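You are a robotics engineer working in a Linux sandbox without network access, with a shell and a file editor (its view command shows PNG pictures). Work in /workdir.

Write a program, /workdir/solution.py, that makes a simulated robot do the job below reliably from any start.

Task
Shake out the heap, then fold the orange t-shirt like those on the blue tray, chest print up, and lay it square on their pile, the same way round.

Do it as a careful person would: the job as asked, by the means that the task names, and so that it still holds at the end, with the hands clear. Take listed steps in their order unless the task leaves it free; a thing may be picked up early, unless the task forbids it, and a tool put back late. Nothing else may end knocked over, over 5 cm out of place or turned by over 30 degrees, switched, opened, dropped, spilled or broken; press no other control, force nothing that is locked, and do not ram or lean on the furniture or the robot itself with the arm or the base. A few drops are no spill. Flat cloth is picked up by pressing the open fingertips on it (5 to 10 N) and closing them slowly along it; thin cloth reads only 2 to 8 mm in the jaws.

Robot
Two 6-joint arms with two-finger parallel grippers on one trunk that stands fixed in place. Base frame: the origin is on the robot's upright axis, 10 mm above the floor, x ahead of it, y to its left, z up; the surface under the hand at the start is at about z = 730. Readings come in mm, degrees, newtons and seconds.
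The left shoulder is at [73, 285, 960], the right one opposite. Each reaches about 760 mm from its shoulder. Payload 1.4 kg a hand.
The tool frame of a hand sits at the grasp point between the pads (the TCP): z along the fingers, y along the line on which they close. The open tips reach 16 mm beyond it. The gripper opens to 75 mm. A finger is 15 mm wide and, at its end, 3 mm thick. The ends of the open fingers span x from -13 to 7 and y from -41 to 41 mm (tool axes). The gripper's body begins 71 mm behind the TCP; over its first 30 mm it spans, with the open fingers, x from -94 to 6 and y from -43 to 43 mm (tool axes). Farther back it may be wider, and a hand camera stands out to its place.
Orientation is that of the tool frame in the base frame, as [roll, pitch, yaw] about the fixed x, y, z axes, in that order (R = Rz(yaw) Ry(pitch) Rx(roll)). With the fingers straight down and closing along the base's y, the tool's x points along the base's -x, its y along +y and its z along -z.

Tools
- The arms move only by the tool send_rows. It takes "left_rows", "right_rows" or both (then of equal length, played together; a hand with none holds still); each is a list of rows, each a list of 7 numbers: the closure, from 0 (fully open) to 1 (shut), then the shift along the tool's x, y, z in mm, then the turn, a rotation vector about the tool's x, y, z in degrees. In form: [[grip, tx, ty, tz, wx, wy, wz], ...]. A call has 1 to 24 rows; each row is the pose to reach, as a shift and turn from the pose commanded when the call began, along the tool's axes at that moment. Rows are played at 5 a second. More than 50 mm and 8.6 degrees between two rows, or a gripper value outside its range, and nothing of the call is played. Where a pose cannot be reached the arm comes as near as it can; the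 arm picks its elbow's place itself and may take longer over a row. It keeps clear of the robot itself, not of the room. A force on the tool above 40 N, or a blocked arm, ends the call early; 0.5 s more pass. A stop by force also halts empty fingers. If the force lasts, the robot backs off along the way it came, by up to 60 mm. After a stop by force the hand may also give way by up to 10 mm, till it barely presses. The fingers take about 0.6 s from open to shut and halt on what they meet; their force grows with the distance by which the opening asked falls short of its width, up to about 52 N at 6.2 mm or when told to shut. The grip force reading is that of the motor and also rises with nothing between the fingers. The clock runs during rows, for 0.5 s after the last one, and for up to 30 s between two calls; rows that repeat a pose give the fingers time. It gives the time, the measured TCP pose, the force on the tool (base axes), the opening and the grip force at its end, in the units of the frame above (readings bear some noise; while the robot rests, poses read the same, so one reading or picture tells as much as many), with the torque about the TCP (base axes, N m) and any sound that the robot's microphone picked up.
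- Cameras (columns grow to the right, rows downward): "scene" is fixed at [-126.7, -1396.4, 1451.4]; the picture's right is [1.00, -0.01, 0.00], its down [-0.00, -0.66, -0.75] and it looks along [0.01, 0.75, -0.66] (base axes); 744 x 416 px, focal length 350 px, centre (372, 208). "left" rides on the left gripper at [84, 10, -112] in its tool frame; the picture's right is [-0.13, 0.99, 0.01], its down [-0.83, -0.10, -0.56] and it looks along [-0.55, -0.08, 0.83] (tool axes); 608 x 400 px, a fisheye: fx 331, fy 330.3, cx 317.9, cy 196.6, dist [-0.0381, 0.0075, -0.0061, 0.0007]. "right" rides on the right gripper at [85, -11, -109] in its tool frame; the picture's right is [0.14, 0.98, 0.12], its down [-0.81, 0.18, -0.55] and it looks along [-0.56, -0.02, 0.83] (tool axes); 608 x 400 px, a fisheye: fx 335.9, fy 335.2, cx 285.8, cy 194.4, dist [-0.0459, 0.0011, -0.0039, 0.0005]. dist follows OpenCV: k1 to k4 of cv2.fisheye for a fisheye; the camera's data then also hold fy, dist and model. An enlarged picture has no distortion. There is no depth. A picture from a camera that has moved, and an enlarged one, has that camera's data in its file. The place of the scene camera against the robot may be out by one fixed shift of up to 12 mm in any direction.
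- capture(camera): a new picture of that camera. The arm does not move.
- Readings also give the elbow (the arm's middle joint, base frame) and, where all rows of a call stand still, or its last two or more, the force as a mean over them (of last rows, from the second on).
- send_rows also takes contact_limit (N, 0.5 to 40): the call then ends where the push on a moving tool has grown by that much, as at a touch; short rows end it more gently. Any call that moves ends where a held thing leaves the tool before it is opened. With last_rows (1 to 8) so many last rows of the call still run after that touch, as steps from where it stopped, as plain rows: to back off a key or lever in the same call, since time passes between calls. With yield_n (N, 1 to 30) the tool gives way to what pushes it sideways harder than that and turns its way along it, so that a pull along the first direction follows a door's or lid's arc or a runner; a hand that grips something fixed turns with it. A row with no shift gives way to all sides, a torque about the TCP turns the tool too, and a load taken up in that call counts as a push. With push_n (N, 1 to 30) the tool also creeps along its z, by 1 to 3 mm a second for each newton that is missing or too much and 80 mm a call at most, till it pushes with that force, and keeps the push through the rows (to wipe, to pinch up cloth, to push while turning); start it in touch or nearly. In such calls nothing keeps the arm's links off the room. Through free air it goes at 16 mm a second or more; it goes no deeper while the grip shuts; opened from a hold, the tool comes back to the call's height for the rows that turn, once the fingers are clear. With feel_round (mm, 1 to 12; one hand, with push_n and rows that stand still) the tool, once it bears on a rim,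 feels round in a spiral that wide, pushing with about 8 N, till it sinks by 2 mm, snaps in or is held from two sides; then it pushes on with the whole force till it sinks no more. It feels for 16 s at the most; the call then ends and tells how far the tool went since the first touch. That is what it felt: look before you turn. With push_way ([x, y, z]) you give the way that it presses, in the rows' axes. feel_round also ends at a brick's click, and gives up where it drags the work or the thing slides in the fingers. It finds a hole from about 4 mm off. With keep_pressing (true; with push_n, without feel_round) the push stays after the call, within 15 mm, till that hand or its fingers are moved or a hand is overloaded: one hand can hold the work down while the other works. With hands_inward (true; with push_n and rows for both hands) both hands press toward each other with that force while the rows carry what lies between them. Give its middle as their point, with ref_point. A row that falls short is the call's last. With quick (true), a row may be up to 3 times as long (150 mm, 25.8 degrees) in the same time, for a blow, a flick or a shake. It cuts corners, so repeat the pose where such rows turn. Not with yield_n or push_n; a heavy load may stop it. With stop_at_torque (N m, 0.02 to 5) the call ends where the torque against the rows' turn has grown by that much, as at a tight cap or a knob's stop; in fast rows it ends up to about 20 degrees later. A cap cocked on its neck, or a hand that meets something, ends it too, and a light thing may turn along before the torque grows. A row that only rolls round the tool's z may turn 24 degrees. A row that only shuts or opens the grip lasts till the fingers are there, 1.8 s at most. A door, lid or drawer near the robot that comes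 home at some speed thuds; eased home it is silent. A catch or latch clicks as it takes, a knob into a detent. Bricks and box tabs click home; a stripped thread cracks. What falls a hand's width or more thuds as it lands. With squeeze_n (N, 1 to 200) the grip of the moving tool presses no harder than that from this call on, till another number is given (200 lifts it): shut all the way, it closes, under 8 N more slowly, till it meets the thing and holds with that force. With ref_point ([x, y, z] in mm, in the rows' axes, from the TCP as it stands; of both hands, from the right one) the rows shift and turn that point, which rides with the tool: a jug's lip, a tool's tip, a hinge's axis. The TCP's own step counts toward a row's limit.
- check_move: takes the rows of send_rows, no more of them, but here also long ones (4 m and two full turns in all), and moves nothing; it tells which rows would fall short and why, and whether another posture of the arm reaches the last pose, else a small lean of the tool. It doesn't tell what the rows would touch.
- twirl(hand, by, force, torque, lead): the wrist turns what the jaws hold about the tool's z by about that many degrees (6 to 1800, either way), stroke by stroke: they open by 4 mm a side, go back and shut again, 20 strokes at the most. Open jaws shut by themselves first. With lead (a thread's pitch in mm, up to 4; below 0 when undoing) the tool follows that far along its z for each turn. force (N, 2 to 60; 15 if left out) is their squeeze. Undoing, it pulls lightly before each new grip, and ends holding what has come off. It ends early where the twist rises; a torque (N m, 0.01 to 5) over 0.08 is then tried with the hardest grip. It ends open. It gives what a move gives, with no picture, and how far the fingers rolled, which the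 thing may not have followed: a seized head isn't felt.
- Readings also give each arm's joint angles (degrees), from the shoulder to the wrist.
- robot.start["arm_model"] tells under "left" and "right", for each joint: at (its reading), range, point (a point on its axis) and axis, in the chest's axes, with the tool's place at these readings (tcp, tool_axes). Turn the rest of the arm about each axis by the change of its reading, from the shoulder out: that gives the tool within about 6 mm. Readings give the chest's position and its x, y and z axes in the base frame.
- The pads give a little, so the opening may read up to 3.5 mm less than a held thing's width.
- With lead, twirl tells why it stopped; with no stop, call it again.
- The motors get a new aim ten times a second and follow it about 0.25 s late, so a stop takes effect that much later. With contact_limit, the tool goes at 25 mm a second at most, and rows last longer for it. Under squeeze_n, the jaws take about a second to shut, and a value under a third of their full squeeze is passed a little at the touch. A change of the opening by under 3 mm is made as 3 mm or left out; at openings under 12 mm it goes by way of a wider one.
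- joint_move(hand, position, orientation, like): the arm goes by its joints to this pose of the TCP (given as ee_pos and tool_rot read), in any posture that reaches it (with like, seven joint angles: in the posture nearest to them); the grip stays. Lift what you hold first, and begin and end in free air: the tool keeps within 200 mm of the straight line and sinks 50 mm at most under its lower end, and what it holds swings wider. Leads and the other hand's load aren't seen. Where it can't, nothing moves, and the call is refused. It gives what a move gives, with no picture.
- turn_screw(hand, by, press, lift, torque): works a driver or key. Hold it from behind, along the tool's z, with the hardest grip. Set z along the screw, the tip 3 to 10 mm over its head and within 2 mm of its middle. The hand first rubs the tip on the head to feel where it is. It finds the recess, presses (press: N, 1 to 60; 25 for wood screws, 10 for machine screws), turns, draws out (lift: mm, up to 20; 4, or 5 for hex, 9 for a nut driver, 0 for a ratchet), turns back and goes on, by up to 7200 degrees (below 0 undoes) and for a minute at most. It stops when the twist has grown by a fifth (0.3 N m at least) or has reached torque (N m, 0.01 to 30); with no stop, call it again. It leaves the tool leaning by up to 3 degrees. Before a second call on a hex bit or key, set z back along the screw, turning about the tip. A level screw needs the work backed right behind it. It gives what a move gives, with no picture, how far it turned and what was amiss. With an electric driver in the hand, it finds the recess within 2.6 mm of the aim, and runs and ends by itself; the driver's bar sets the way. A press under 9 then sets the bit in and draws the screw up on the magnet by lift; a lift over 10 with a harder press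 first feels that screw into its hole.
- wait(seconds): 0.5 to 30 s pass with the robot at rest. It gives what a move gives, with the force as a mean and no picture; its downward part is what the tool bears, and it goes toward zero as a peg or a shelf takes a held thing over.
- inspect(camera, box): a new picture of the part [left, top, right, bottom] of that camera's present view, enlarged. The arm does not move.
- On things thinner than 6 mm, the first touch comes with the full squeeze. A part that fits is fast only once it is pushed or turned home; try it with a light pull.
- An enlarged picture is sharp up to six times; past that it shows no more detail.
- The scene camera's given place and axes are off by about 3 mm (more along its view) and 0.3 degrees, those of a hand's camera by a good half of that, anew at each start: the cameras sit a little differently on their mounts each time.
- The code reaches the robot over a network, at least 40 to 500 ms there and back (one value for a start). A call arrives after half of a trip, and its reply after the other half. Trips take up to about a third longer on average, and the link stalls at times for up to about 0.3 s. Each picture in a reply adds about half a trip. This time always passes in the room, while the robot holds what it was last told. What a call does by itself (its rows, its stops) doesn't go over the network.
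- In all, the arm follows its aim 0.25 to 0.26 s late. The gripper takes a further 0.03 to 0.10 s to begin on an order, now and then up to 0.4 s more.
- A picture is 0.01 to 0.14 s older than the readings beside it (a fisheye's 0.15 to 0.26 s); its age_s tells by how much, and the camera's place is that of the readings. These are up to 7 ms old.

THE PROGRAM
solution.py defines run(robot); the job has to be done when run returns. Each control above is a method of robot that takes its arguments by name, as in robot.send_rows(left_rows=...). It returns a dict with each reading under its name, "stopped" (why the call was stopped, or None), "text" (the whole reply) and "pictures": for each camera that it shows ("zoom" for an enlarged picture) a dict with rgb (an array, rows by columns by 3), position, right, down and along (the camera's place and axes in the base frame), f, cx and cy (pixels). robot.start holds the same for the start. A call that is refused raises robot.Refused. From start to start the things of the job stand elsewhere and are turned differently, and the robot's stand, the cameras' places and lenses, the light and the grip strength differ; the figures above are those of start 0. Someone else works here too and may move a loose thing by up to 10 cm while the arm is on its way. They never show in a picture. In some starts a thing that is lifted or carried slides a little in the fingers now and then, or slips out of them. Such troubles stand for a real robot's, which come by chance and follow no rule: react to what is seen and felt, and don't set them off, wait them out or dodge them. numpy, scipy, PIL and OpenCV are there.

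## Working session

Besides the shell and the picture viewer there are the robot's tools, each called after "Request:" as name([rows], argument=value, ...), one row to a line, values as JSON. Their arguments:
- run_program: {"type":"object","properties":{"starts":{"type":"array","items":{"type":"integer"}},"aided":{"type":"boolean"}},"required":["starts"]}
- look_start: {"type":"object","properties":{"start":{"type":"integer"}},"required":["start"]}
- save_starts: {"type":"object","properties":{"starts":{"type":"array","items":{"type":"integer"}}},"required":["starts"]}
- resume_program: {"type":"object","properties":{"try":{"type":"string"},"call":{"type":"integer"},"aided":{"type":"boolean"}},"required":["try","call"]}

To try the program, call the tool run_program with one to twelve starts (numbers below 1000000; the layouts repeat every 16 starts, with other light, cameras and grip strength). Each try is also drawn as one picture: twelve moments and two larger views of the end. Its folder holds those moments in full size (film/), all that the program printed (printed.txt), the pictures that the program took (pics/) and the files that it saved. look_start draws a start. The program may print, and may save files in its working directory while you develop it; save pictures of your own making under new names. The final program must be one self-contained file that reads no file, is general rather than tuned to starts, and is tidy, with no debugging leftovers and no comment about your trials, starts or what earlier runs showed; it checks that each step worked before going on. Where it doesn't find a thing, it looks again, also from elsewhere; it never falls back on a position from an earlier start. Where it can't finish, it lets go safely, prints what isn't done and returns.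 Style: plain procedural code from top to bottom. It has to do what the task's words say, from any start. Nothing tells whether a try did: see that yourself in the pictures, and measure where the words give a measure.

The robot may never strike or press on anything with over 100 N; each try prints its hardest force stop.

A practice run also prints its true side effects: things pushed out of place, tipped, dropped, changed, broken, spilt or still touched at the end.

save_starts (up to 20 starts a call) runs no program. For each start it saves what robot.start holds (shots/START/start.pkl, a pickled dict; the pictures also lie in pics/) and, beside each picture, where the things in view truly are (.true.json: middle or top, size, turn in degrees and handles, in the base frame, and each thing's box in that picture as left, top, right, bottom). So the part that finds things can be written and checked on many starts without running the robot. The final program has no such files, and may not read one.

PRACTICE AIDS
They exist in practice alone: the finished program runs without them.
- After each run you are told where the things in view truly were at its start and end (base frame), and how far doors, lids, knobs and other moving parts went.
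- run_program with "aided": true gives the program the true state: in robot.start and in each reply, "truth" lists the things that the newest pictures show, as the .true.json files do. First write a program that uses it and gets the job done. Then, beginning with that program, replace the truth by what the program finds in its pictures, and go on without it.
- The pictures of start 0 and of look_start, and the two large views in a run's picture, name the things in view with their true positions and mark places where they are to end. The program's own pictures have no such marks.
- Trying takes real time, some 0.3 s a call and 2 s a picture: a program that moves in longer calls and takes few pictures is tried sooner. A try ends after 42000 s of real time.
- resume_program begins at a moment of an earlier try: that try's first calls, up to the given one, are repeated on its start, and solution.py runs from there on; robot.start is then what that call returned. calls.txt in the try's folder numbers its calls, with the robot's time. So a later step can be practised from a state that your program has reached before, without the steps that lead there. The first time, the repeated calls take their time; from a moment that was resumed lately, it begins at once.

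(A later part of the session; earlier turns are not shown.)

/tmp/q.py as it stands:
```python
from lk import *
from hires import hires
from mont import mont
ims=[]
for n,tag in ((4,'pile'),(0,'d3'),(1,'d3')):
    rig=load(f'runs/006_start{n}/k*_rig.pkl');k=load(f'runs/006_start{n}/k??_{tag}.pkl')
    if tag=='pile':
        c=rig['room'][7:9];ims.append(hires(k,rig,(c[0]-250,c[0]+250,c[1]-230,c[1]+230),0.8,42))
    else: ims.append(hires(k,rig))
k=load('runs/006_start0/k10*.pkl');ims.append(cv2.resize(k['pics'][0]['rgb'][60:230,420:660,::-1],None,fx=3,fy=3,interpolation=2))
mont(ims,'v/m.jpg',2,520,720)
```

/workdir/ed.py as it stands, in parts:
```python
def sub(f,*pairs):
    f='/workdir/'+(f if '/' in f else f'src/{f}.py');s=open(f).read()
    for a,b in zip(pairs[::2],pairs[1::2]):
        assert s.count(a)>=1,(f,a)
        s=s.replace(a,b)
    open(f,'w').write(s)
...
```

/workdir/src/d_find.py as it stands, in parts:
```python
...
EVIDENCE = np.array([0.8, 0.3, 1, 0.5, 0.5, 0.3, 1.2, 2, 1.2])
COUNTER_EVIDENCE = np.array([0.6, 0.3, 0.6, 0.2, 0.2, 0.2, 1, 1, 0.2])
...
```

```bash
cd /workdir && cat src/d_find.py
```

```text
# ---------------------------------------------------------------- recognising the shirt

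# Half of the flat shirt's outline in mm, across from its middle and down from the collar's tips.
HALF_OUTLINE = np.array([[0, 19], [73, 0], [95, 19], [207, 60], [362, 165], [287, 292], [242, 277], [243, 420], [243, 680], [0, 680]], float)
NECK, COLLAR, SHOULDER_SEAM, SLEEVE, CUFF, UNDERARM, CHEST_SIDE, WAIST_SIDE, HEM = range(9)
PRINT_MIDDLE, PRINT_SIZE = np.array([0.0, 193.0]), np.array([180.0, 62.0])
# How much each edge counts in placing the outline, for it where it shows, and against it where it lies beside the cloth.
EDGE_WEIGHTS = np.array([1, 2, 1, 0.3, 0.3, 0.5, 1, 1, 0.2])
EVIDENCE = np.array([0.8, 0.3, 1, 0.5, 0.5, 0.3, 1.2, 2, 1.2])
COUNTER_EVIDENCE = np.array([0.6, 0.3, 0.6, 0.2, 0.2, 0.2, 1, 1, 0.2])


def outline_samples(corners):
    """Points every 10 mm along an outline, their outward normals, and the edges that they lie on."""
    steps = np.diff(corners, axis=0)
    counts = np.maximum(length(steps) // 10, 1).astype(int)
    edges = np.repeat(np.arange(len(steps)), counts)
    shares = np.concatenate([(np.arange(count) + 0.5) / count for count in counts])
    return corners[edges] + shares[:, None] * steps[edges], unit(steps[edges, ::-1] * [1, -1]), edges


SAMPLES, NORMALS, EDGES = outline_samples(HALF_OUTLINE)


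def lookup(image, xy):
    pixels = np.clip(np.round(to_map(xy)).astype(int), 0, np.array(MAP_SHAPE[::-1]) - 1)
    return image[pixels[..., 1], pixels[..., 0]]


def distance_field(mask):
    """For each place its distance outside the mask in mm, and the direction away from the mask."""
    outside, inside = (cv2.distanceTransform(m.astype(np.uint8), cv2.DIST_L2, 0) for m in (~mask, mask))
    distance = cv2.GaussianBlur(outside - inside + mask - 0.5, (0, 0), 1.5) * MAP_MM
    return np.dstack([distance, unit(-np.dstack(np.gradient(distance)))])


def placed(pose, points):
    """Where points of the flat shirt lie. A pose is the collar's place, the heading to the hem, and the side (1 or -1)."""
    pose, points = np.asarray(pose)[..., None, :], np.atleast_2d(points)
    return pose[..., :2] + points[..., 1:] * direction(pose[..., 2]) + points[..., :1] * direction(pose[..., 2] + 90 * pose[..., 3])


def unplaced(pose, xy):
    pose = np.asarray(pose)[..., None, :]
    return np.stack([((xy - pose[..., :2]) * direction(pose[..., 2] + angle * pose[..., 3])).sum(-1) for angle in (90, 0)], -1)


def tray_corners(rig):
    return placed(rig["tray"], np.array([[-1, -1], [1, -1], [1, 1], [-1, 1]]) * rig["room"][10:12] / 2)


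def matches(field, poses, points, normals, tolerance):
    """How well each point of an outline lies on the silhouette (0 to 1), where it is, and the field there."""
    xy = placed(poses, points)
    there = lookup(field, xy)
    agreement = ((placed(poses, points + normals) - xy) * there[..., 1:]).sum(-1)
    return np.exp(-0.5 * (there[..., 0] / tolerance) ** 2) * np.clip((agreement - 0.55) / 0.3, 0, 1), xy, there


def refine(field, poses, points, normals, weights, tolerances, inertia=0.3):
    """Shifts and turns the poses till the outline lies on the silhouette."""
    poses = np.array(poses, float)
    for tolerance in tolerances:
        match, xy, there = matches(field, poses, points, normals, tolerance)
        pivot = np.average(xy, -2, weights)
        arms = (xy - pivot[..., None, :]) / 150
        J = np.stack([there[..., 1], there[..., 2], arms[..., 0] * there[..., 2] - arms[..., 1] * there[..., 1]], -2)
        weighted = J * (match * weights)[..., None, :]
        step = -np.linalg.solve(weighted @ np.swapaxes(J, -1, -2) + inertia * np.eye(3), weighted @ there[..., :1])[..., 0]
        angle, lever = np.degrees(step[..., 2] / 150), poses[..., :2] - pivot
        poses[..., :2] = pivot + step[..., :2] + length(lever)[..., None] * direction(heading(lever) + angle)
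        poses[..., 2] += angle
    return poses


def outside_print(points):
    return length(np.maximum(np.abs(points - PRINT_MIDDLE) - PRINT_SIZE / 2, 0))


def find_side(rig, sight):
    """Fits one side of the flat shirt to the silhouette, trying each of its corners as that of the hem.
    Returns the best pose and how well each edge of the outline shows there."""
    rim, field, top = sight["rim"], sight["field"].copy(), grow(map_polygon(rig["table"]), -6)
    field[~top, 1:] = 0
    cover = lookup(ndimage.gaussian_filter(sight["shirt"] * 1.0, 12), rim)
    corners = rim[(cover == ndimage.minimum_filter1d(cover, 9, mode="wrap")) & (cover < max(0.42, cover.min() + 0.01))]
    poses = [[*corner - placed([0, 0, way, side], HALF_OUTLINE[HEM])[0], way, side]
             for corner in corners for side in (1, -1) for way in range(45 - 90 * side, 316 - 90 * side, 6)]
    poses = refine(field, poses, SAMPLES, NORMALS, EDGE_WEIGHTS[EDGES], (25, 20, 15, 12, 10, 8, 8))
    match, xy, there = matches(field, poses, SAMPLES, NORMALS, 14)
    members = np.eye(len(EDGE_WEIGHTS))[EDGES] / np.bincount(EDGES)
    shown = np.where(lookup(top, xy), match, 0.6 * (there[..., 0] < 70)) @ members
    outside = np.clip(there[..., 0] / 80 - 0.25, 0, 1) @ members
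    best = np.argmax(shown @ EVIDENCE - outside @ COUNTER_EVIDENCE + 0.1 * poses[:, 3])
    return poses[best], shown[best]


def locate_tray(rig, views):
    """Brings the tray's pose up to date, by the place where its outline has blue inside and none outside."""
    rgb = from_above(rig, views, rig["room"][12])[0]
    blueness = np.log(cv2.blur(rgb, (2, 2)) + 6.0) @ [-0.6, -0.4, 1.0]
    region = grow(map_polygon(tray_corners(rig)), 120) & map_polygon(rig["table"]) & rgb.any(-1) & (orangeness(rgb) < 0.1)
    blue = np.interp(blueness, np.percentile(blueness[region], [60, 95]), [-1, 1]) * (orangeness(rgb) < 0.1) * rgb.any(-1)
    points, normals, _ = outline_samples(unplaced(rig["tray"], tray_corners(rig))[[0, 1, 2, 3, 0]])
    for step, count in ((10.0, 12), (3.0, 5), (1.0, 4)):
        field, steps = ndimage.gaussian_filter(blue, max(step / 4, 1)), np.arange(-count, count + 1) * step
        poses = rig["tray"] + np.stack(np.meshgrid(steps, steps, steps / 3.5, 0), -1).reshape(-1, 4)
        inner, outer = (lookup(field, placed(poses, points + out * (1 + 0.8 * step) * normals)) for out in (-1, 1))
        rig["tray"] = poses[np.argmax((inner - outer).sum(-1))]


def find_print(rgb, mask):
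    """The points of the dark blue print on orange cloth."""
    tint = cv2.GaussianBlur(orangeness(rgb), (0, 0), 0.7)
    return MAP_POINTS[grow(mask & rgb.any(-1), -10) & (tint < 0.62 * np.median(tint[mask]))]


def look_at_table(rig):
    """The loose shirt's silhouette, the part of it that can be pinched, its rim and its print."""
    views = look(rig)
    rgb, cloth = from_above(rig, views, 7.0)
    table, tray = map_polygon(rig["table"]), map_polygon(tray_corners(rig))
    shirt = largest_blob(grow(grow(cloth & ~grow(tray, -4) & grow(table, 15), -4), 4))
    free = grow(shirt, -10 * min(rig["misses"], 4)) & grow(table, -5) & ~grow(tray, 5)
    if free.sum() < 100:
        raise Trouble("the loose shirt is not in sight")
    rim = from_map(max(cv2.findContours(shirt.astype(np.uint8), cv2.RETR_EXTERNAL, cv2.CHAIN_APPROX_NONE)[0], key=len)[::5, 0])
    return {"views": views, "rgb": rgb, "shirt": shirt, "free": free, "field": distance_field(shirt), "rim": rim, "print": find_print(rgb, shirt)}


def measure(mask, way):
    """The pose of a folded shirt whose collar points against the heading way, its size, and its two sides every 10 mm."""
    points = MAP_POINTS[mask]
    pose = np.r_[points.mean(0), way, 1]
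    for _ in range(4):
        across, down = unplaced(pose, points).T
        top, bottom = np.percentile(down, [0.05, 99.5])
        stations = np.arange(top + 65, max(bottom - 25, top + 120), 10)
        slices = np.digitize(down, stations)
        sides = np.array([extreme(across, slices, range(1, len(stations))) for extreme in (ndimage.minimum, ndimage.maximum)])
        slope, middle = np.polyfit(stations[1:] - 5 - top, sides.mean(0), 1)
        pose = np.r_[placed(pose, [middle, top])[0], pose[2] + np.degrees(slope), 1]
    width = np.median(sides[1] - sides[0])
    return {"pose": pose, "length": bottom - top, "width": width, "sides": sides, "fill": len(points) * MAP_MM ** 2 / (bottom - top - 20) / max(width, 1)}


def find_pile(rig, views, heights=(20.0, 42.0)):
    """The pile's size and pose; its collar is at the end that is less square."""
    low, high = (from_above(rig, views, height)[1] for height in heights)
    mask = largest_blob(grow(grow(low & high & map_polygon(tray_corners(rig)), -4), 4))
    if mask.sum() < 5000:
        raise Trouble("the pile on the tray is not in sight")
    way = rig["tray"][2]
    down = MAP_POINTS[mask] @ direction(way)
    return measure(mask, way if (down < down.min() + 25).sum() < (down > down.max() - 25).sum() else way + 180)


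def spot_on_shirt(sight, pose, point):
    """Where a point of the flat shirt lies, going by the outline round it."""
    weights = np.exp(-(length(SAMPLES - point) / 130) ** 2)
    return placed(refine(sight["field"], pose, SAMPLES, NORMALS, weights, (20, 14, 10, 8), inertia=1.0), point)[0]


def shows_print(sight, pose):
    return (outside_print(unplaced(pose, sight["print"])) < 25).sum() > max(120, 0.6 * len(sight["print"]))


def tip_spot(rig, sight, score, inset=27.0):
    """A spot just inside the cloth's point of highest score, and the heading in which that tip points."""
    points = MAP_POINTS[sight["free"]]
    tip = points[np.argmax(score[sight["free"]])]
    out = unit(tip - points[length(points - tip) < 80].mean(0))
    depth, along = np.maximum(table_coordinates(rig, tip - inset * out), [20, rig["room"][2] + 20])
    return np.r_[on_table(rig, depth, along)[:2], heading(out)]


def out_of_reach(hand, xy):
    return np.maximum(length(xy - FOOT[hand][:2]) - 650, 0)


def end_spot(rig, sight, way):
    return tip_spot(rig, sight, MAP_POINTS @ direction(way) - 3 * out_of_reach("left" if wrap(way) > 0 else "right", MAP_POINTS))


def pointedness(sight):
    """A score that is highest at narrow tips within the right hand's reach."""
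    return -ndimage.gaussian_filter(sight["shirt"] * 1.0, 20) - out_of_reach("right", MAP_POINTS) / 20
```

```bash
cd /workdir && cat src/e_unfold.py
```

```text
# ---------------------------------------------------------------- shaking out

# A shoulder and the hem's corner below it, on the flat shirt.
SIDE_GRIPS = np.array([[200.0, 80.0], [205.0, 658.0]])
# The hands' way with the hanging shirt: share of the distance from the table's near edge, and height.
SHAKE = ((1, 580), (1, 480), (1, 600), (0.9, 480), (0.7, 590), (0.45, 575), (0.2, 560), (0.05, 545), (0, 520))
BRING = ((1, 580), (0.85, 580), (0.55, 575), (0.25, 560), (0.05, 545), (0, 520))
LAY = ((0, 480), (0, 425), (0, 360), (0, 290), (0.03, 220), (0.12, 160), (0.26, 110), (0.42, 70), (0.58, 45), (0.74, 30), (0.88, 28),
       (0.97, 28), (1, 26))


def left_end(rig):
    """How far to the left the shirt may lie."""
    return min(table_coordinates(rig, tray_corners(rig))[:, 1].min() - 25, 200)


def shake_with_one_hand(rig, spot):
    """Lifts the shirt clear of the table by one spot, shakes it and lays it down lengthwise."""
    spot = at_height(spot, rig["table_z"] + 3)[None]
    top = 1570 - rig["table_z"]
    first, last = np.array([[75.0, -550]]), np.array([[360.0, min(left_end(rig), 120) - 20]])
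    while length(on_table(rig, *last[0]) - FOOT["right"]) > 735:
        last -= [8, 3]
    high, low = (on_table(rig, 150, [-450], height) for height in (top, top - 125))
    above, touching, down = (on_table(rig, *(first + share * (last - first)).T, height) for share, height in ((0, top - 110), (0.2, 590), (1, 25)))
    path = route(spot, (spot + up(60), 70), (at_height(0.6 * spot + 0.4 * high, spot[:, 2] + 330), 130), (low - up(100), 130), (high, 80),
                 (low, 130), (high, 130), (low, 130), (high, 130), (above, 65), (touching, 70), (down, 110))
    ridges = heading(path - FOOT["right"]) - np.interp(path[..., 2], [1000, 1500], [0, 80])
    plan = plan_carry(rig, ["right"], path, ridges, grip_firmness=0.06)
    pinch(rig, plan)
    set_down(rig, plan)


def abreast(rig, depth, height, span, shift):
    """Places for the left and the right hand, side by side over the free part of the table."""
    return on_table(rig, depth, (rig["room"][2] + left_end(rig)) / 2 + shift + np.array([span, -span]) / 2, height)


def swing(start, goal, shares):
    """Rows for two hands that turn the line between them rather than shorten it."""
    shares = np.asarray(shares)[:, None]
    a, b = start[0] - start[1], goal[0] - goal[1]
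    spans = length(a[:2]) + shares * (length(b[:2]) - length(a[:2]))
    lines = np.c_[direction(heading(a) + shares[:, 0] * wrap(heading(b) - heading(a))) * spans, a[2] + shares * (b[2] - a[2])]
    middles = start.mean(0) + shares * (goal.mean(0) - start.mean(0))
    return np.stack([middles + lines / 2, middles - lines / 2], 1)


def lift_and_stretch(rig, spots, ridges, expected, raised, shift):
    """Lifts the shirt by two spots and parts the hands till it is taut; returns their attitudes and the distance that keeps it so."""
    spots = at_height(spots, rig["table_z"] + 3)
    span = min(length(spots[0] - spots[1]), 720)
    path = swing(spots, abreast(rig, 100, 0, span, shift), [0, 0, 0.1, 0.25, 0.45, 0.65, 0.85, 1])
    path = path + np.array([0, 0.1, 0.27, 0.45, 0.63, 0.8, 0.92, 1])[:, None, None] * at_height(np.zeros((2, 2)), 580 + raised)
    lines = np.unwrap(heading(path[:, 0] - path[:, 1]), period=360)[[*range(8), 7], None]
    span = np.clip(expected + 65, span + 65, span + 140)
    path = np.vstack([path, [abreast(rig, 100, 580 + raised, span, shift)]])
    plan = plan_carry(rig, HANDS, path, lines + wrap(ridges - lines[0], 180) * np.linspace(1, 0, len(path))[:, None], grip_firmness=0.1)
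    pinch(rig, plan)
    while True:
        follow(rig, plan, slice(5, -4))
        reached = length((fingertips(rig, "left") - fingertips(rig, "right"))[:2])
        if span - reached > 28 or span > 830:
            return plan["angles"][-5], reached - 0.3 * (span - reached)
        span += 90
        path = np.array([abreast(rig, 100, 580 + raised, span - less, shift) for less in (90, 0)])
        plan = plan_carry(rig, HANDS, path, lines[-1], held=plan["angles"][-5])


def shake_with_both_hands(rig, spots, ridges, expected=700.0, hem=(0, 0), reach=668.0, depth=510.0, way=SHAKE):
    """Shakes the shirt out by two spots, lowers it past the table's near edge and draws it up over that, away from the robot.
    A hand at the hem is held a little higher, so that the collar hangs flat."""
    order = np.argsort(-spots[:, 1])
    spots, ridges, hem = spots[order], np.broadcast_to(ridges, 2)[order], np.array(hem)[order]
    raised, shift = 45.0 * hem, 25.0 * (hem[0] - hem[1])
    held, span = lift_and_stretch(rig, spots, ridges, expected, raised, shift)
    near, far = np.maximum(200 - abreast(rig, 0, 0, span, shift)[:, 0], -40), np.full(2, depth)
    for _ in range(60):
        near += 2 * (length((abreast(rig, near, 0, span, shift) - FEET)[:, :2]) < 215)
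        far -= 4 * (length((abreast(rig, far, 0, span, shift) - FEET)[:, :2]) > reach)
    far = np.minimum(far, far.min() + 50)
    path = [abreast(rig, near + share * (100 - near), height + raised, span, shift) for share, height in way]
    path += [abreast(rig, near + share * (far - near), height + raised * (1 - share), span, shift) for share, height in LAY]
    set_down(rig, plan_carry(rig, HANDS, np.array(path), rig["table_yaw"] + 90, held=held), 4)


FAR_GRIPS = np.array([[5.0, 60.0], [18.0, 658.0]])


def shake_again(rig, sight, state, width):
    """Makes the shake that suits how the shirt lies, and tells how it should lie then:
    in a long "bunch", "spread" from two hands, or on its front with the far side "folded" in."""
    rig["shakes"] = rig["shakes"] + 1 if state in ("spread", "folded") else 0
    if 0 < rig["shakes"] < 9:
        halves, share = fit_shirt(rig, sight)
        off, spots, places, pose = side_grips(rig, sight, halves, SIDE_GRIPS)
        pose, shown = fit_side(rig, sight, pose)
        note("FIT", round(share, 2), round(off), places.ravel(), pose, (shown * 100).round(), len(sight["print"]), shows_print(sight, pose))
        if off < 45 and shows_print(sight, pose) and lies_flat(shown):
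            places = FAR_GRIPS + [width / 2, 0]
            spots = np.array([spot_on_shirt(sight, pose, place) for place in places])
            shake_with_both_hands(rig, spots, pose[2], length(places[1] - places[0]), (0, 1), 725, 478.0, BRING)
            return "folded"
        if off < 330 and (share > 0.58 or shows_print(sight, pose)):
            shake_with_both_hands(rig, spots, heading(spots[1] - spots[0]), length(places[1] - places[0]), (0, 1), 700)
            return "spread"
        corner = tip_spot(rig, sight, pointedness(sight) - np.interp(beyond(sight["fold"], MAP_POINTS), [-500, -150, -100], [0, 0.25, 1]))
        ends = np.array([end_spot(rig, sight, sight["fold"][0] + angle) for angle in (75, -75)])
        apart = length((ends - corner)[:, :2])
        best = np.argmin(np.abs(apart - 480) + [0, 100 * out_of_reach("left", corner[:2])])
        if apart[best] > 280:
            spots = np.array([corner, ends[best]])
            shake_with_both_hands(rig, spots, spots[:, 2], apart[best] + 30)
            return "spread"
    way = rig["table_yaw"] + 63
    if state == "bunch":
        spots = np.array([end_spot(rig, sight, way), end_spot(rig, sight, way + 180)])
        if length(spots[0, :2] - spots[1, :2]) > 540 - 30 * rig["bunches"]:
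            shake_with_both_hands(rig, spots, spots[:, 2])
            return "spread"
    rig["bunches"] = rig["bunches"] + 1 if state == "bunch" else 0
    shake_with_one_hand(rig, end_spot(rig, sight, way + 180) if state == "bunch" else tip_spot(rig, sight, pointedness(sight)))
    return "bunch"


def lies_flat(shown):
    """Whether the collar, the shoulder and the side show where they should in the silhouette."""
    return shown[[NECK, COLLAR, SHOULDER_SEAM]].mean() > 0.5 and shown[[CHEST_SIDE, WAIST_SIDE]].mean() > 0.6 and shown[[SLEEVE, CUFF, UNDERARM]].mean() > 0.25


def far_fold(sight, pose):
    """How far the folded far side lies from the shirt's middle, at the shoulder and at the hem, and how crooked it is."""
    across, down = unplaced(pose, MAP_POINTS[sight["shirt"]]).T
    stations = np.arange(70, 650, 20)
    edge = -ndimage.minimum(across, np.digitize(down, stations), range(1, len(stations)))
    line = np.polyfit(stations[1:] - 10, edge, 1)
    return np.polyval(line, [60, 665]), np.abs(edge - np.polyval(line, stations[1:] - 10)).max()
```

```bash
cd /workdir && cat src/f_fold.py
```

```text
# ---------------------------------------------------------------- folding

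SLEEVE_GRIP, HEM_GRIP = np.array([335.0, 172.0]), np.array([224.0, 660.0])
SIDE_FOLD = (5.0, 0.0)
FRICTION = 0.5


def carry(rig, path, ridges, leans=0.0, strokes=0, sweeps=(0.0, 0.0), stiffness=0.0, **how):
    """Pinches the cloth with both hands at the path's first row and lets go so many strokes before its last."""
    plan = plan_carry(rig, HANDS, path, ridges, leans, sweeps=sweeps, stiffness=stiffness)
    pinch(rig, plan, **how)
    set_down(rig, plan, strokes=strokes)


def stroked(path, way, distance):
    """The path with two more rows, on which the opened fingers stroke the pinched edge flat."""
    return np.vstack([path, [path[-1] + at_height(share * distance * direction(way), rise) for share, rise in ((0.5, 0), (1, 4))]])


def fold_near_side(rig, sight, pose, line):
    """Turns the near sleeve and hem corner over onto the shirt's back, about a line so far from its middle at the shoulder and the hem."""
    candidates = np.array([spot_on_shirt(sight, pose, SLEEVE_GRIP - shift * np.array([0.8, 0.6])) for shift in range(0, 90, 8)])
    sleeve = candidates[np.argmax(np.minimum(table_coordinates(rig, candidates)[:, 0], 24))]
    grips = unplaced(pose, np.array([spot_on_shirt(sight, pose, HEM_GRIP), sleeve]))
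    lines = np.interp(grips[:, 1], FAR_GRIPS[:, 1], line + SIDE_FOLD)
    radii = grips[:, 0] - lines
    path = [at_height(placed(pose, grips), rig["table_z"] + 3)]
    for out, rise in ((0.93, 0.2), (0.75, 0.5), (0.45, 0.8), (0.1, 0.97), (-0.2, 0.92), (-0.5, 0.72), (-0.75, 0.45), (-0.92, 0.2), (-1, 0)):
        xy = placed(pose, np.c_[lines + out * radii + 8 * (1 - out), grips[:, 1] + [5, 0]])
        path.append(at_height(xy, rig["table_z"] + np.array([16, 22]) + rise * (radii - 15)))
    path = stroked(np.array(path), pose[2] - 90, 40)
    carry(rig, path, pose[2], np.linspace(0, 30, len(path))[:, None, None] * direction(pose[2] - 90), 2, opening=44)


def near_side_grips(strip):
    """Spots at the hem and at the shoulder on the near side of the lengthwise folded shirt."""
    return placed(strip["pose"], np.c_[strip["sides"][1, [-3, 2]] - 18, [strip["length"] - 40, 85]])


def pull_nearer(rig, strip):
    """Draws the lengthwise folded shirt by its near side to the table's near right corner."""
    spots = at_height(near_side_grips(strip), rig["table_z"] + 4)
    hem = on_table(rig, 365 - rig["room"][0], min(35, left_end(rig) - 45), 14)
    shoulder = hem - (length(spots[0] - spots[1]) + 4) * at_height(direction(82), 0)
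    shoulder[0] += max(25 - table_coordinates(rig, shoulder)[0], 0)
    path = route(spots, (spots + up(12), 20), (np.array([hem, shoulder]), 55))
    carry(rig, path, heading(path[:, :1] - path[:, 1:]), stiffness=0.1, opening=46)


def fold_in_half(rig, strip, wanted):
    """Lifts the hem, draws the shirt along till its collar is within both hands' reach, and lays the hem on the shoulders."""
    pose, free = strip["pose"], strip["length"] - 38
    spots = at_height(placed(pose, np.c_[strip["sides"][::-1, -1] + [-24, 24], [free, free]]), rig["table_z"] + 4)
    ahead = at_height(direction(pose[2]), 0)
    goal = GOAL - spots[:, 1].mean()
    lying = free + FRICTION * 280 - np.sqrt((FRICTION * 280) ** 2 + 280 ** 2 + 2 * FRICTION * 280 * free)
    top = goal - (2 * wanted - 5 - strip["length"]) + lying + FRICTION * lying * np.arccosh(1 + 280 / (FRICTION * lying))
    radius = (free - 90) / 2
    way = list(route((0, 0), (np.array([0, 25]), 30), (np.array([0.3 * top, 150]), 65), (np.array([top, 280]), 50)))
    way += [(top, 280), ((top + goal + radius) / 2, 280)]
    way += [(goal + radius * (1 - out), 24 + rise * (radius - 24))
            for out, rise in ((0, 0.95), (0.2, 0.88), (0.45, 0.7), (0.68, 0.48), (0.86, 0.26), (0.97, 0.08), (1, 0))]
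    path = stroked(np.array([spots + shift * ahead + up(height) for shift, height in way]), pose[2] + 180, 45)
    carry(rig, path, pose[2] + 90, -np.linspace(7, 30, len(path))[:, None, None] * ahead[:2], 2, 22 * ahead, 0.1, opening=54)


GOAL = -340


def push_tray(rig, cost):
    """Pushes the tray by its left or right rim, with the shut left hand, to the pose of least cost."""
    pushes = []
    for side, ahead, slant in itertools.product((1, -1), range(-160, 161, 10), range(-16, 17, 4)):
        contact, way = np.array([side * (rig["room"][10] / 2 + 4), ahead]), slant - 90 * side
        yaws = rig["tray"][2] + np.degrees(contact[::-1] @ direction(way - 90) / TRAY_GYRATION ** 2) * np.arange(0, 180, 6)
        steps = 6 * direction(yaws + way)
        poses = np.c_[rig["tray"][:2] + np.cumsum(steps, 0) - steps[0], yaws, np.ones(len(yaws))]
        path = np.vstack([placed(poses[:1], contact + [side * 24, 0]), placed(poses, contact)])
        fine = (np.abs(length(path - FOOT["left"][:2]) - 430) < 188) & (table_coordinates(rig, path)[..., 1] < rig["room"][3] - 8)
        costs = np.where(np.cumprod(fine)[1:], cost(poses) + 0.1 * abs(slant), np.inf)
        last = np.argmin(costs)
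        pushes.append((costs[last], path[:last + 2], np.r_[yaws[0], yaws[:last + 1]] - 90 * side))
    _, path, ways = min(pushes, key=lambda push: push[0])
    plan = plan_carry(rig, ["left"], at_height(path, rig["table_z"] + 2), ways[:, None] + 90, 15 * direction(ways)[:, None])
    approach(rig, plan, 1)
    follow(rig, plan, [1, 2, 3, 4, 4], forces=up([0, 0, 0, -1, -1]))
    rows = [*range(5, len(path) + 4), -5, -5, -5]
    follow(rig, plan, rows, forces=at_height(7 * direction(np.r_[ways[1:], [ways[-1]] * 3]) * np.minimum(np.arange(len(rows)) / 3, 1)[:, None], -1)[:, None])
    follow(rig, plan, slice(-5, None), shifts=at_height(-12 * direction(ways[-1]), 0))


TRAY_GYRATION = 200.0


def tray_shift(poses, home):
    """How far the tray is from a pose, in mm; a degree counts as two."""
    return length((poses - home) * [1, 1, 2, 0])


def bring_tray_in_reach(rig):
    """Pushes the tray nearer till the right hand reaches the pile's right side; returns the last sight and the pile."""
    for _ in range(4):
        sight = look_at_table(rig)
        pile = find_pile(rig, sight["views"])
        shoulder = unplaced(rig["tray"], placed(pile["pose"], [105, 35]))
        if length(placed(rig["tray"], shoulder)[0] - FOOT["right"][:2]) < 722:
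            return sight, pile
        if rig["tray_home"] is None:
            rig["tray_home"] = rig["tray"]
        push_tray(rig, lambda poses: np.maximum(length(placed(poses, shoulder)[:, 0] - FOOT["right"][:2]), 700) + 0.1 * tray_shift(poses, rig["tray_home"]))
    raise Trouble("the tray could not be brought within reach")


def put_tray_back(rig):
    """Pushes the tray back to where it stood; tells whether it is there."""
    for tries_left in range(5, -1, -1):
        if rig["tray_home"] is None:
            return True
        try:
            look(rig)
            if tray_shift(rig["tray"], rig["tray_home"]) < 42 - 6 * tries_left:
                rig["tray_home"] = None
            elif tries_left:
                push_tray(rig, lambda poses: tray_shift(poses, rig["tray_home"]))
        except Trouble as trouble:
            print(trouble)
            let_go_safely(rig)
    return rig["tray_home"] is None


def lay_on_pile(rig, packet, pile):
    """Hangs the folded shirt by its fold, turns its front away from the robot, swings it out and lays it on the pile, collar first."""
    across, hang = (packet["width"] / 2 - INSETS) * [1, -1], packet["length"] + 5
    spots = at_height(placed(packet["pose"], np.c_[across, [packet["length"] - BITE] * 2]), rig["table_z"] + 5)
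    end = pile["length"] - 15
    trail = [at_height(placed(pile["pose"], np.c_[-across - [TAUT, -TAUT], [end - ahead] * 2]), rig["table_z"] + 44 + rise * hang) for ahead, rise in TRAIL]
    path = swing(spots, at_height(trail[0], spots[0, 2]), LIFT[0]) + up(LIFT[1] * (trail[0] - spots)[0, 2])
    path = stroked(np.vstack([path, trail]), pile["pose"][2] + np.array([-12, 12]), 45)
    turns, tilts, sides = np.array([np.interp(range(len(path)), [0, 6, 14, 20], column) for column in FLIP.T]).reshape(2, 3, -1).transpose(1, 2, 0)
    ridges = np.unwrap(heading(path[:, 1] - path[:, 0]), period=360)[:, None] + turns
    leans = tilts[..., None] * direction(ridges) + sides[..., None] * direction(ridges + 90)
    plan = plan_carry(rig, HANDS, path, ridges, leans, sweeps=25 * direction(ridges[0] + 90), stiffness=0.2, either_way=False)
    pinch(rig, plan, opening=58, force=9)
    set_down(rig, plan, strokes=2)


INSETS, BITE, TAUT = np.array([60, 60]), 30, 7
LIFT = np.array([[0, 0, 0.02, 0.08, 0.19, 0.34, 0.52, 0.7, 0.85, 0.95], [0, 0.12, 0.34, 0.58, 0.8, 0.95, 1, 1, 1, 1]])
TRAIL = ((125, 1.17), (155, 1.17), (196, 1.17), (250, 1.18), (285, 1.18), (270, 1.03), (225, 0.76), (158, 0.53), (86, 0.33), (26, 0.17), (0, 0.05))
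FLIP = np.array([[0, 42, -12, -6, 3, -12], [0, 35, 15, 0, -8, 15], [0, 35, 65, 10, -8, 70], [5, 35, 40, 35, 20, 55]])


def smooth(rig, pile):
    """Strokes the shirt on the pile from its middle to both sides, at several places along it."""
    stroke = np.array([[78, 45, 0, 0], [78, 12, 0, 0], [78, -2, 0, 2], [88, -2, 1, 2.5], [100, -2, 2, 2.5], [108, -2, 2, 2], [112, 12, 0, 0], [108, 45, 0, 0]])
    stations = pile["length"] - np.array([215, 125, 35])
    out, height, pull, press = np.tile(stroke, (len(stations), 1)).T
    spots = np.stack(np.broadcast_arrays(np.outer(out, [-1, 1]), np.repeat(stations, len(stroke))[:, None]), -1)
    outward = direction(pile["pose"][2] + np.array([-90, 90]))
    path = at_height(placed(pile["pose"], spots), rig["table_z"] + 44 + height[:, None])
    plan = plan_carry(rig, HANDS, path, heading(path - FEET), -25 * outward, grip_firmness=0.06)
    approach(rig, plan, 1)
    follow(rig, plan, slice(1, None), forces=np.pad(at_height(pull[:, None, None] * outward, -press[:, None]), [(3, 4), (0, 0), (0, 0)]))
```

```bash
cd /workdir && cat src/g_main.py src/dev.py src/dev2.py src/dev3.py; cat q.py prog.py
```

```text
# ---------------------------------------------------------------- the job

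def is_neat(shape, size):
    """Whether a folded shirt has this length and width, straight sides and full corners."""
    note("NEAT", shape["pose"], round(shape["length"]), round(shape["width"]), round(shape["fill"], 3), shape["sides"][:, ::4].round().ravel())
    sides = shape["sides"]
    return (abs(shape["length"] - size[0]) < 0.06 * size[0] and abs(shape["width"] - size[1]) < 20 and np.ptp(sides) < size[1] + 26
            and np.abs(sides - np.median(sides, 1)[:, None]).max() < 14 and shape["fill"] > 0.92)


def next_step(rig, state, way, size):
    """Checks how the last step came out and makes the next one. Returns the state that should follow and the heading from collar to hem."""
    sight = look_at_table(rig)
    if state == "folded":
        pose, shown = fit_side(rig, sight, side_grips(rig, sight, fit_shirt(rig, sight)[0], SIDE_GRIPS)[3])
        far, crooked = far_fold(sight, pose)
        note("FAR", pose, (shown * 100).round(), far, crooked, len(sight["print"]))
        if lies_flat(shown) and len(sight["print"]) < 100 and np.abs(far - size[1] / 2).max() < FAR_TOLERANCE and crooked < 0.6 * FAR_TOLERANCE:
            fold_near_side(rig, sight, pose, size[1] + 0.4 * (far.mean() - size[1] / 2) - far)
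            return "strip", pose[2]
    if state == "strip":
        strip = measure(sight["shirt"], way)
        grips = near_side_grips(strip)
        if not is_neat(strip, (HALF_OUTLINE[-1, 1], size[1])):
            shake_with_both_hands(rig, grips, way, length(grips[0] - grips[1]), (0, 1), 700)
            return "spread", None
        if grips[:, 0].max() > 400:
            pull_nearer(rig, strip)
            return "strip", way
        fold_in_half(rig, strip, size[0])
        return "packet", way
    if state == "packet":
        if is_neat(measure(sight["shirt"], way), size):
            sight, pile = bring_tray_in_reach(rig)
            lay_on_pile(rig, measure(sight["shirt"], way), pile)
            return "laid", pile
    return shake_again(rig, sight, state, size[1]), None


FAR_TOLERANCE = 24


def job(rig, state="heap", way=None):
    pile = find_pile(rig, look(rig))
    size = pile["length"], pile["width"] - 4
    note("PILE", pile["pose"], size)
    for _ in range(STEPS):
        try:
            note("STATE", state, way, rig["tray_home"])
            state, way = next_step(rig, state, way, size)
            rig["misses"] = 0
        except Trouble as trouble:
            note("TROUBLE", trouble)
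            rig["misses"] += 1
            if rig["misses"] > 1 or any(holds(rig, hand) and fingertips(rig, hand)[2] > rig["table_z"] + 40 for hand in HANDS):
                state = "heap"
            let_go_safely(rig)
        if state == "laid" or out_of_time():
            break
    look(rig)
    put_tray_back(rig)


STEPS = 16


def run(robot):
    rig = new_rig(robot)
    if robot.start["clock"] > 1:
        return resume(rig)
    hold_still(rig)
    survey(rig)
    keep("rig", rig)
    job(rig)


import pickle, time, os, traceback
np.set_printoptions(precision=1, suppress=True, linewidth=200)
LOG = []


def note(*a):
    with open("log.txt", "a") as f:
        print(*a, file=f)


def pack(o):
    if isinstance(o, dict):
        return {k: 0 if k == "field" else (("png", cv2.imencode(".png", v.astype(np.uint8))[1], v.dtype) if k in ("rgb", "free", "shirt", "cloth") else pack(v)) for k, v in o.items() if k not in ("robot", "log", "bare")}
    if isinstance(o, list):
        return [pack(v) for v in o]
    return o


def keep(tag, o):
    pickle.dump(pack(o), open(f"k{len(LOG):02d}_{tag}.pkl", "wb"))
    LOG.append(tag)


class Spy:
    def __init__(s, robot):
        s.r, s.start, s.Refused, s.truth, s.t0, s.clock = robot, robot.start, robot.Refused, {}, time.time(), robot.start.get("clock", 0)
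        s.calls = 0

    def __getattr__(s, name):
        def call(**kw):
            t = time.time()
            r = getattr(s.r, name)(**kw)
            seen = set()
            s.calls += 1
            for thing in r.get("truth") or []:
                n = thing["name"] + ("2" if thing["name"] in seen else "")
                seen.add(n)
                s.truth[n] = thing
            if name in ("send_rows", "wait"):
                n = max([len(kw.get(h + "_rows", [])) for h in HANDS])
                note(f"[{r['clock']:.1f} +{r['clock'] - s.clock:.1f} w{time.time() - t:.0f}/{time.time() - s.t0:.0f}] {name} n{n} {'Q' if kw.get('quick') else ''}", r["stopped"] or "",
                     *[f"{h[0]}: {np.array(r[h + '_ee_pos'])} F{np.array(r[h + '_ft_force'])} g{r[h + '_grip_width']}/{r[h + '_grasp_force']}" for h in HANDS if h + "_rows" in kw])
                extra = [l for l in r["text"].splitlines() if not l.startswith(("left_", "right_", "clock", "chest", "truth")) and "joints allow" not in l]
                if extra:
                    note("    TEXT", " | ".join(extra)[:600])
                s.clock = r["clock"]
            return r
        return call


def new_rig(robot):
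    rig = {"robot": Spy(robot), "reply": robot.start, "misses": 0, "bunches": 0, "shakes": 0, "tray_home": None}
    rig["aim"] = {hand: np.r_[read_joints(rig, hand), 1 - robot.start[hand + "_grip_width"] / 75] for hand in HANDS}
    SCENE.append(robot.start["pictures"].get("scene"))
    return rig


def which_start(robot):
    for n in range(16):
        if np.allclose(pickle.load(open(f"/workdir/shots/{n}/start.pkl", "rb"))["left_ee_pos"], robot.start["left_ee_pos"], atol=0.6):
            return n


def look(rig):
    views, zooms = [], []
    for k, q in enumerate(OVERVIEW):
        travel(rig, {"left": np.r_[q * MIRROR, 1], "right": np.r_[q, 1]}, rest=1)
        views += [take_view(rig, hand) for hand in HANDS]
        zooms += [take_view(rig, hand, [150, 0, 450, 300]) for hand in HANDS]
    side = scene_zoom(rig, (480, -30, 760), 600)
    locate_tray(rig, views)
    keep("look", dict(views=views, zooms=zooms, side=side, tray=rig["tray"], truth=dict(rig["robot"].truth)))
    note("LOOK", len(LOG) - 1)
    note("TRAY", rig["tray"], "calls", rig["robot"].calls)
    return views


T0, LIMIT = time.time(), 95


def out_of_time():
    return time.time() - T0 > LIMIT * 60 or os.path.exists("/workdir/ctl/stop")


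def scene_zoom(rig, at, radius):
    cam = SCENE[0]
    (u, v), r = project(cam, np.array(at, float)), radius * cam["f"] / length(np.array(at) - cam["position"])
    h, w = cam["rgb"].shape[:2]
    try:
        return rig["robot"].inspect(camera="scene", box=[int(max(u - r, 0)), int(max(v - r * 0.7, 0)), int(min(u + r, w)), int(min(v + r * 0.7, h))])["pictures"]["zoom"]
    except Exception as e:
        note("zoom", e)


def snap(rig, tag, cams=()):
    tips = np.array([fingertips(rig, h) for h in HANDS])
    pics = [scene_zoom(rig, tips.mean(0) - [0, 0, (tips[:, 2].mean() - rig["table_z"]) / 2], 450)] + [rig["robot"].capture(camera=c)["pictures"][c] for c in cams]
    keep("snap_" + tag, dict(pics=pics, truth=dict(rig["robot"].truth), tips=tips))
    note("SNAP", len(LOG) - 1, tag, tips.ravel())


SCENE = []
SNAPS = {"lay_on_pile": (-6,), "fold_in_half": (-6,)}
plain_plan_carry, plain_set_down = plan_carry, set_down


def caller():
    return [f.name for f in traceback.extract_stack() if f.name not in ("<lambda>", "carry", "plan_carry", "set_down", "caller")][-1]


def plan_carry(rig, *a, **k):
    try:
        p = plain_plan_carry(rig, *a, **k)
    except Trouble as e:
        v = e.__traceback__.tb_next.tb_frame.f_locals
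        m = margins(rig, v["hands"], v["path"], v["angles"])
        note("NOPLAN", caller(), v["room"].round(), m.argmin(-1), v["path"][4].ravel(), v["angles"][4].ravel())
        raise
    room = margins(rig, p["hands"], p["path"], p["angles"])
    if len(p["path"]) > 11:
        note("PLAN", caller(), len(p["path"]), room.min().round(), *np.unravel_index(room.argmin(), room.shape), p["path"][4].ravel(), p["angles"][4].ravel(), p["path"][-5].ravel(), p["angles"][-5].ravel())
    return p


def set_down(rig, plan, first=5, *a, **k):
    for stop in SNAPS.get(caller(), ()):
        stop %= len(plan["path"])
        follow(rig, plan, slice(first, stop))
        snap(rig, caller(), HANDS)
        first = stop
    plain_set_down(rig, plan, first, *a, **k)


FAR_TOLERANCE = 45
strict_is_neat = is_neat


def is_neat(shape, size):
    note("STRICT", strict_is_neat(shape, size))
    return abs(shape["length"] - size[0]) < 80 and abs(shape["width"] - size[1]) < 60


def resume(rig):
    old = pickle.load(open(f"/workdir/runs/{RESUME['run']}/k00_rig.pkl", "rb"))
    rig.update({k: old[k] for k in ("errors", "room", "table", "tray", "table_z", "table_yaw")})
    SCENE[0] = pickle.load(open(f"/workdir/shots/{int(RESUME['run'].split('start')[1]) % 16}/start.pkl", "rb"))["pictures"]["scene"]
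    for hand in HANDS:
        if rig["aim"][hand][6] > 0.75:
            rig["aim"][hand][6] = 1
    if RESUME.get("slid"):
        rig["tray_home"] = rig["tray"]
    keep("rig", rig)
    hold_still(rig)
    if "sight" in RESUME:
        return quick(rig)
    job(rig, RESUME["state"], RESUME.get("way"))




def unpack(o):
    if isinstance(o, dict):
        return {k: unpack(v) for k, v in o.items()}
    if isinstance(o, list):
        return [unpack(v) for v in o]
    if isinstance(o, tuple) and len(o) == 3 and isinstance(o[0], str) and o[0] == "png":
        return cv2.imdecode(o[1], -1).astype(o[2])
    return o


def quick(rig):
    """one op from a saved look, maybe from the middle of its plan"""
    global look, pinch, set_down
    k = unpack(pickle.load(open("/workdir/runs/" + RESUME["sight"] + "_look.pkl", "rb")))
    rig["tray"], real, down = k["tray"], look, set_down
    look = lambda rig: k["views"]
    sight = look_at_table(rig)
    look = real
    if "row" in RESUME:
        pinch = lambda *a, **k: None
        set_down = lambda rig, plan, first=5, **k: down(rig, plan, RESUME["row"], **k)
    RESUME["op"](rig, sight)
    look(rig)
RESUME = dict(run="012_start4", sight="020_start4/k04", op=lambda rig, sight: smooth(rig, find_pile(rig, sight["views"])))
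from prog import *
from mont import mont
D=pickle.load(open('v/sights_012.pkl','rb'));F={**pickle.load(open('v/fits_0.pkl','rb')),**pickle.load(open('v/fits_1.pkl','rb'))};ims=[]
for key,s in D.items():
    if key not in F:continue
    s['field']=S.distance_field(s['shirt']);im=s['rgb'][...,::-1].copy();t=s['truth'];s['rim']=S.from_map(max(cv2.findContours(s['shirt'].astype(np.uint8), cv2.RETR_EXTERNAL, cv2.CHAIN_APPROX_NONE)[0], key=len)[::5, 0]);pose,shown=S.find_side(s['rig'],s)
    if F[key][1]>.93:print(key,pose,(shown*100).round(),round(shown@S.EVIDENCE,1),S.lies_flat(shown),S.shows_print(s,pose),len(s['print']),S.unplaced(pose,np.array(t['neck'][:2])));continue
    txt=f"{key[0]}:{key[1]} {shown@S.EVIDENCE:.1f} {pose[3]:.0f} {pose[2]:.0f} s{shown[2]:.1f} {'F'*int(S.lies_flat(shown))}"
    for p,c in zip(t['own_corners']+[t['neck']],[(0,255,255)]*2+[(0,255,0)]*2+[(255,0,255)]):cv2.circle(im,tuple(S.to_map(p).astype(int).tolist()),6,c,-1)
    cv2.polylines(im,[S.to_map(S.placed(pose,S.HALF_OUTLINE)).astype(np.int32)],False,(255,255,255),1)
    im=im[150:470,230:690].copy();cv2.putText(im,txt,(3,22),0,.8,(0,255,255),2);ims.append(im)
print(len(ims));mont(ims,'v/m.jpg',8,160,230)
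for n in range(1,13):
    rig=pickle.load(open(f'v/rig{n}.pkl','rb'));rig['tray']=np.r_[rig['room'][7:10],1];c=S.table_coordinates(rig,S.tray_corners(rig));print(n,rig['tray'][:3],np.array([c[:,1].min()-rig['room'][2],rig['room'][3]-c[:,1].max(),c[:,0].min()]),end=' | ')
import types,numpy as np
from lk import *
np.set_printoptions(precision=0,suppress=True,linewidth=200)
S=types.ModuleType('S')
for p in 'a_arm b_see c_hand d_find e_unfold f_fold'.split():exec(compile(open(f'/workdir/src/{p}.py').read(),p,'exec'),S.__dict__)
def rig_of(d):
    r=load(d+'/k*_rig.pkl');r['misses']=0;r['tray']=np.r_[r['room'][7:10],1];return r
```

```bash
cd /workdir && export OMP_NUM_THREADS=1 && cat ed.py mont.py && python - <<E
from ed import *
sub('src/d_find.py','''    outside = np.clip(there[..., 0] / 80 - 0.25, 0, 1) @ members
    best = np.argmax(shown @ EVIDENCE - outside @ COUNTER_EVIDENCE + 0.1 * poses[:, 3])''','''    astray = np.clip(np.abs(there[..., 0]) / 80 - 0.25, 0, 1) @ members
    best = np.argmax(shown @ EVIDENCE - astray @ COUNTER_EVIDENCE + 0.1 * poses[:, 3])''')
sub('src/d_find.py','[0.6, 0.3, 0.6, 0.2, 0.2, 0.2, 1, 1, 0.2]','[0.2, 0.1, 0.3, 0.1, 0.1, 0.1, 0.6, 0.8, 0.2]')
E
time python q.py | cut -c1-200 | head -20
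```

```text
def sub(f,*pairs):
    f='/workdir/'+(f if '/' in f else f'src/{f}.py');s=open(f).read()
    for a,b in zip(pairs[::2],pairs[1::2]):
        assert s.count(a)>=1,(f,a)
        s=s.replace(a,b)
    open(f,'w').write(s)
def cut(f,a,b,new):
    f='/workdir/'+(f if '/' in f else f'src/{f}.py');s=open(f).read()
    i=s.index(a);j=s.index(b,i+1) if b else len(s)
    open(f,'w').write(s[:i]+new+s[j:])
import sys,cv2,numpy as np,glob,os
def mont(files,out,cols=3,h=400,w=608):
    ims=[]
    for f in files:
        im=cv2.imread(f) if isinstance(f,str) else f
        s=min(h/im.shape[0],w/im.shape[1])
        im=cv2.resize(im,(int(im.shape[1]*s),int(im.shape[0]*s)),interpolation=cv2.INTER_AREA)
        o=np.zeros((h,w,3),np.uint8); o[:im.shape[0],:im.shape[1]]=im
        if isinstance(f,str):
            p=f.split('/'); lab=(p[1].split('start')[-1]+':' if p[0]=='runs' else '')+os.path.basename(f)[:-4]
            cv2.putText(o,lab,(3,14),0,.5,(0,0,0),3);cv2.putText(o,lab,(3,14),0,.5,(0,255,255),1)
        ims.append(o)
    while len(ims)%cols: ims.append(np.zeros((h,w,3),np.uint8))
    cv2.imwrite(out,np.vstack([np.hstack(ims[i:i+cols]) for i in range(0,len(ims),cols)]),[1,90])
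if __name__=='__main__':
    cols,w,h=map(int,sys.argv[2].split(','))
    mont(sys.argv[3:],sys.argv[1],cols,h,w)
(2, 14) [614. 156. 267.  -1.] [77. 99. 94. 93. 90. 27. 98. 96. 91.] 7.0 True False 0 [[ 2. 12.]]
(2, 15) [559. 145. 267.  -1.] [ 89.  99. 100.  89.  68.  71.  99.  99.  91.] 7.2 True True 700 [[-3. 14.]]
(4, 8) [ 565. -579.   94.    1.] [ 72.  60. 100.  80.  60.  80.  99.  96.  96.] 7.0 True False 0 [[ 5. 24.]]
(4, 9) [ 554. -566.   91.    1.] [ 83.  82.  98.  78.  62. 100.  99.  97.  90.] 7.1 True True 609 [[-19.  20.]]
(4, 10) [ 582. -547.   92.    1.] [ 99.  99.  99.  84.  76. 100.  99. 100.  99.] 7.6 True False 0 [[-1. 18.]]
(4, 11) [ 566. -565.   92.    1.] [ 83.  88.  99.  76.  64. 100. 100.  97.  98.] 7.2 True True 656 [[-15.  21.]]
(4, 12) [ 592. -548.   92.    1.] [ 99. 100.  99.  87.  82.  92.  99.  99.  96.] 7.5 True False 0 [[-3. 18.]]
(4, 13) [ 567. -564.   93.    1.] [87. 92. 99. 84. 62. 78. 98. 97. 90.] 7.1 True True 632 [[-14.  24.]]
(4, 16) [ 571. -557.   93.    1.] [ 99. 100.  99.  86.  62.  99.  96.  94.  52.] 6.8 True False 0 [[ 4. 14.]]
(4, 17) [ 569. -563.   93.    1.] [ 98.  96. 100.  83.  66.  90.  94.  97.  92.] 7.3 True True 620 [[-10.  17.]]
(4, 18) [ 604. -554.   93.    1.] [ 99.  99. 100.  91.  85.  86.  92.  98.  97.] 7.5 True False 0 [[ 1. 18.]]
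(5, 7) [ 477. -645.   86.    1.] [ 76.  60. 100.  84.  67.  98.  99. 100.  98.] 7.2 True True 996 [[-8. 24.]]
(5, 8) [ 540. -639.   91.    1.] [ 94.  80. 100.  97.  99.  88.  95. 100.  97.] 7.5 True False 0 [[-4. 20.]]
(5, 9) [ 507. -639.   90.    1.] [82. 80. 97. 89. 77. 72. 91. 98. 98.] 7.2 True True 773 [[-12.  22.]]
(5, 10) [ 533. -627.   89.    1.] [ 99. 100. 100.  97.  96.  72.  93. 100.  99.] 7.6 True False 0 [[ 3. 20.]]
(5, 11) [ 518. -644.   91.    1.] [73. 60. 96. 92. 70. 52. 82. 99. 99.] 6.8 True True 788 [[ 1. 24.]]
(5, 12) [ 543. -628.   90.    1.] [100. 100. 100.  99.  96.  67.  92.  99.  98.] 7.5 True False 0 [[ 2. 21.]]
(5, 13) [ 532. -644.   92.    1.] [66. 60. 97. 95. 47. 54. 84. 96. 98.] 6.7 True True 819 [[ 7. 27.]]
(6, 10) [487. 130. 276.  -1.] [ 88. 100. 100.  61.  43.  45.  99.  99.  85.] 6.8 True False 0 [[-5. 19.]]
(6, 11) [571. 179. 267.  -1.] [ 80.  99. 100.  85.  61.  59. 100.  98.  97.] 7.2 True True 642 [[-3. 23.]]
real	0m11.435s
user	0m10.651s
sys	0m1.015s
```

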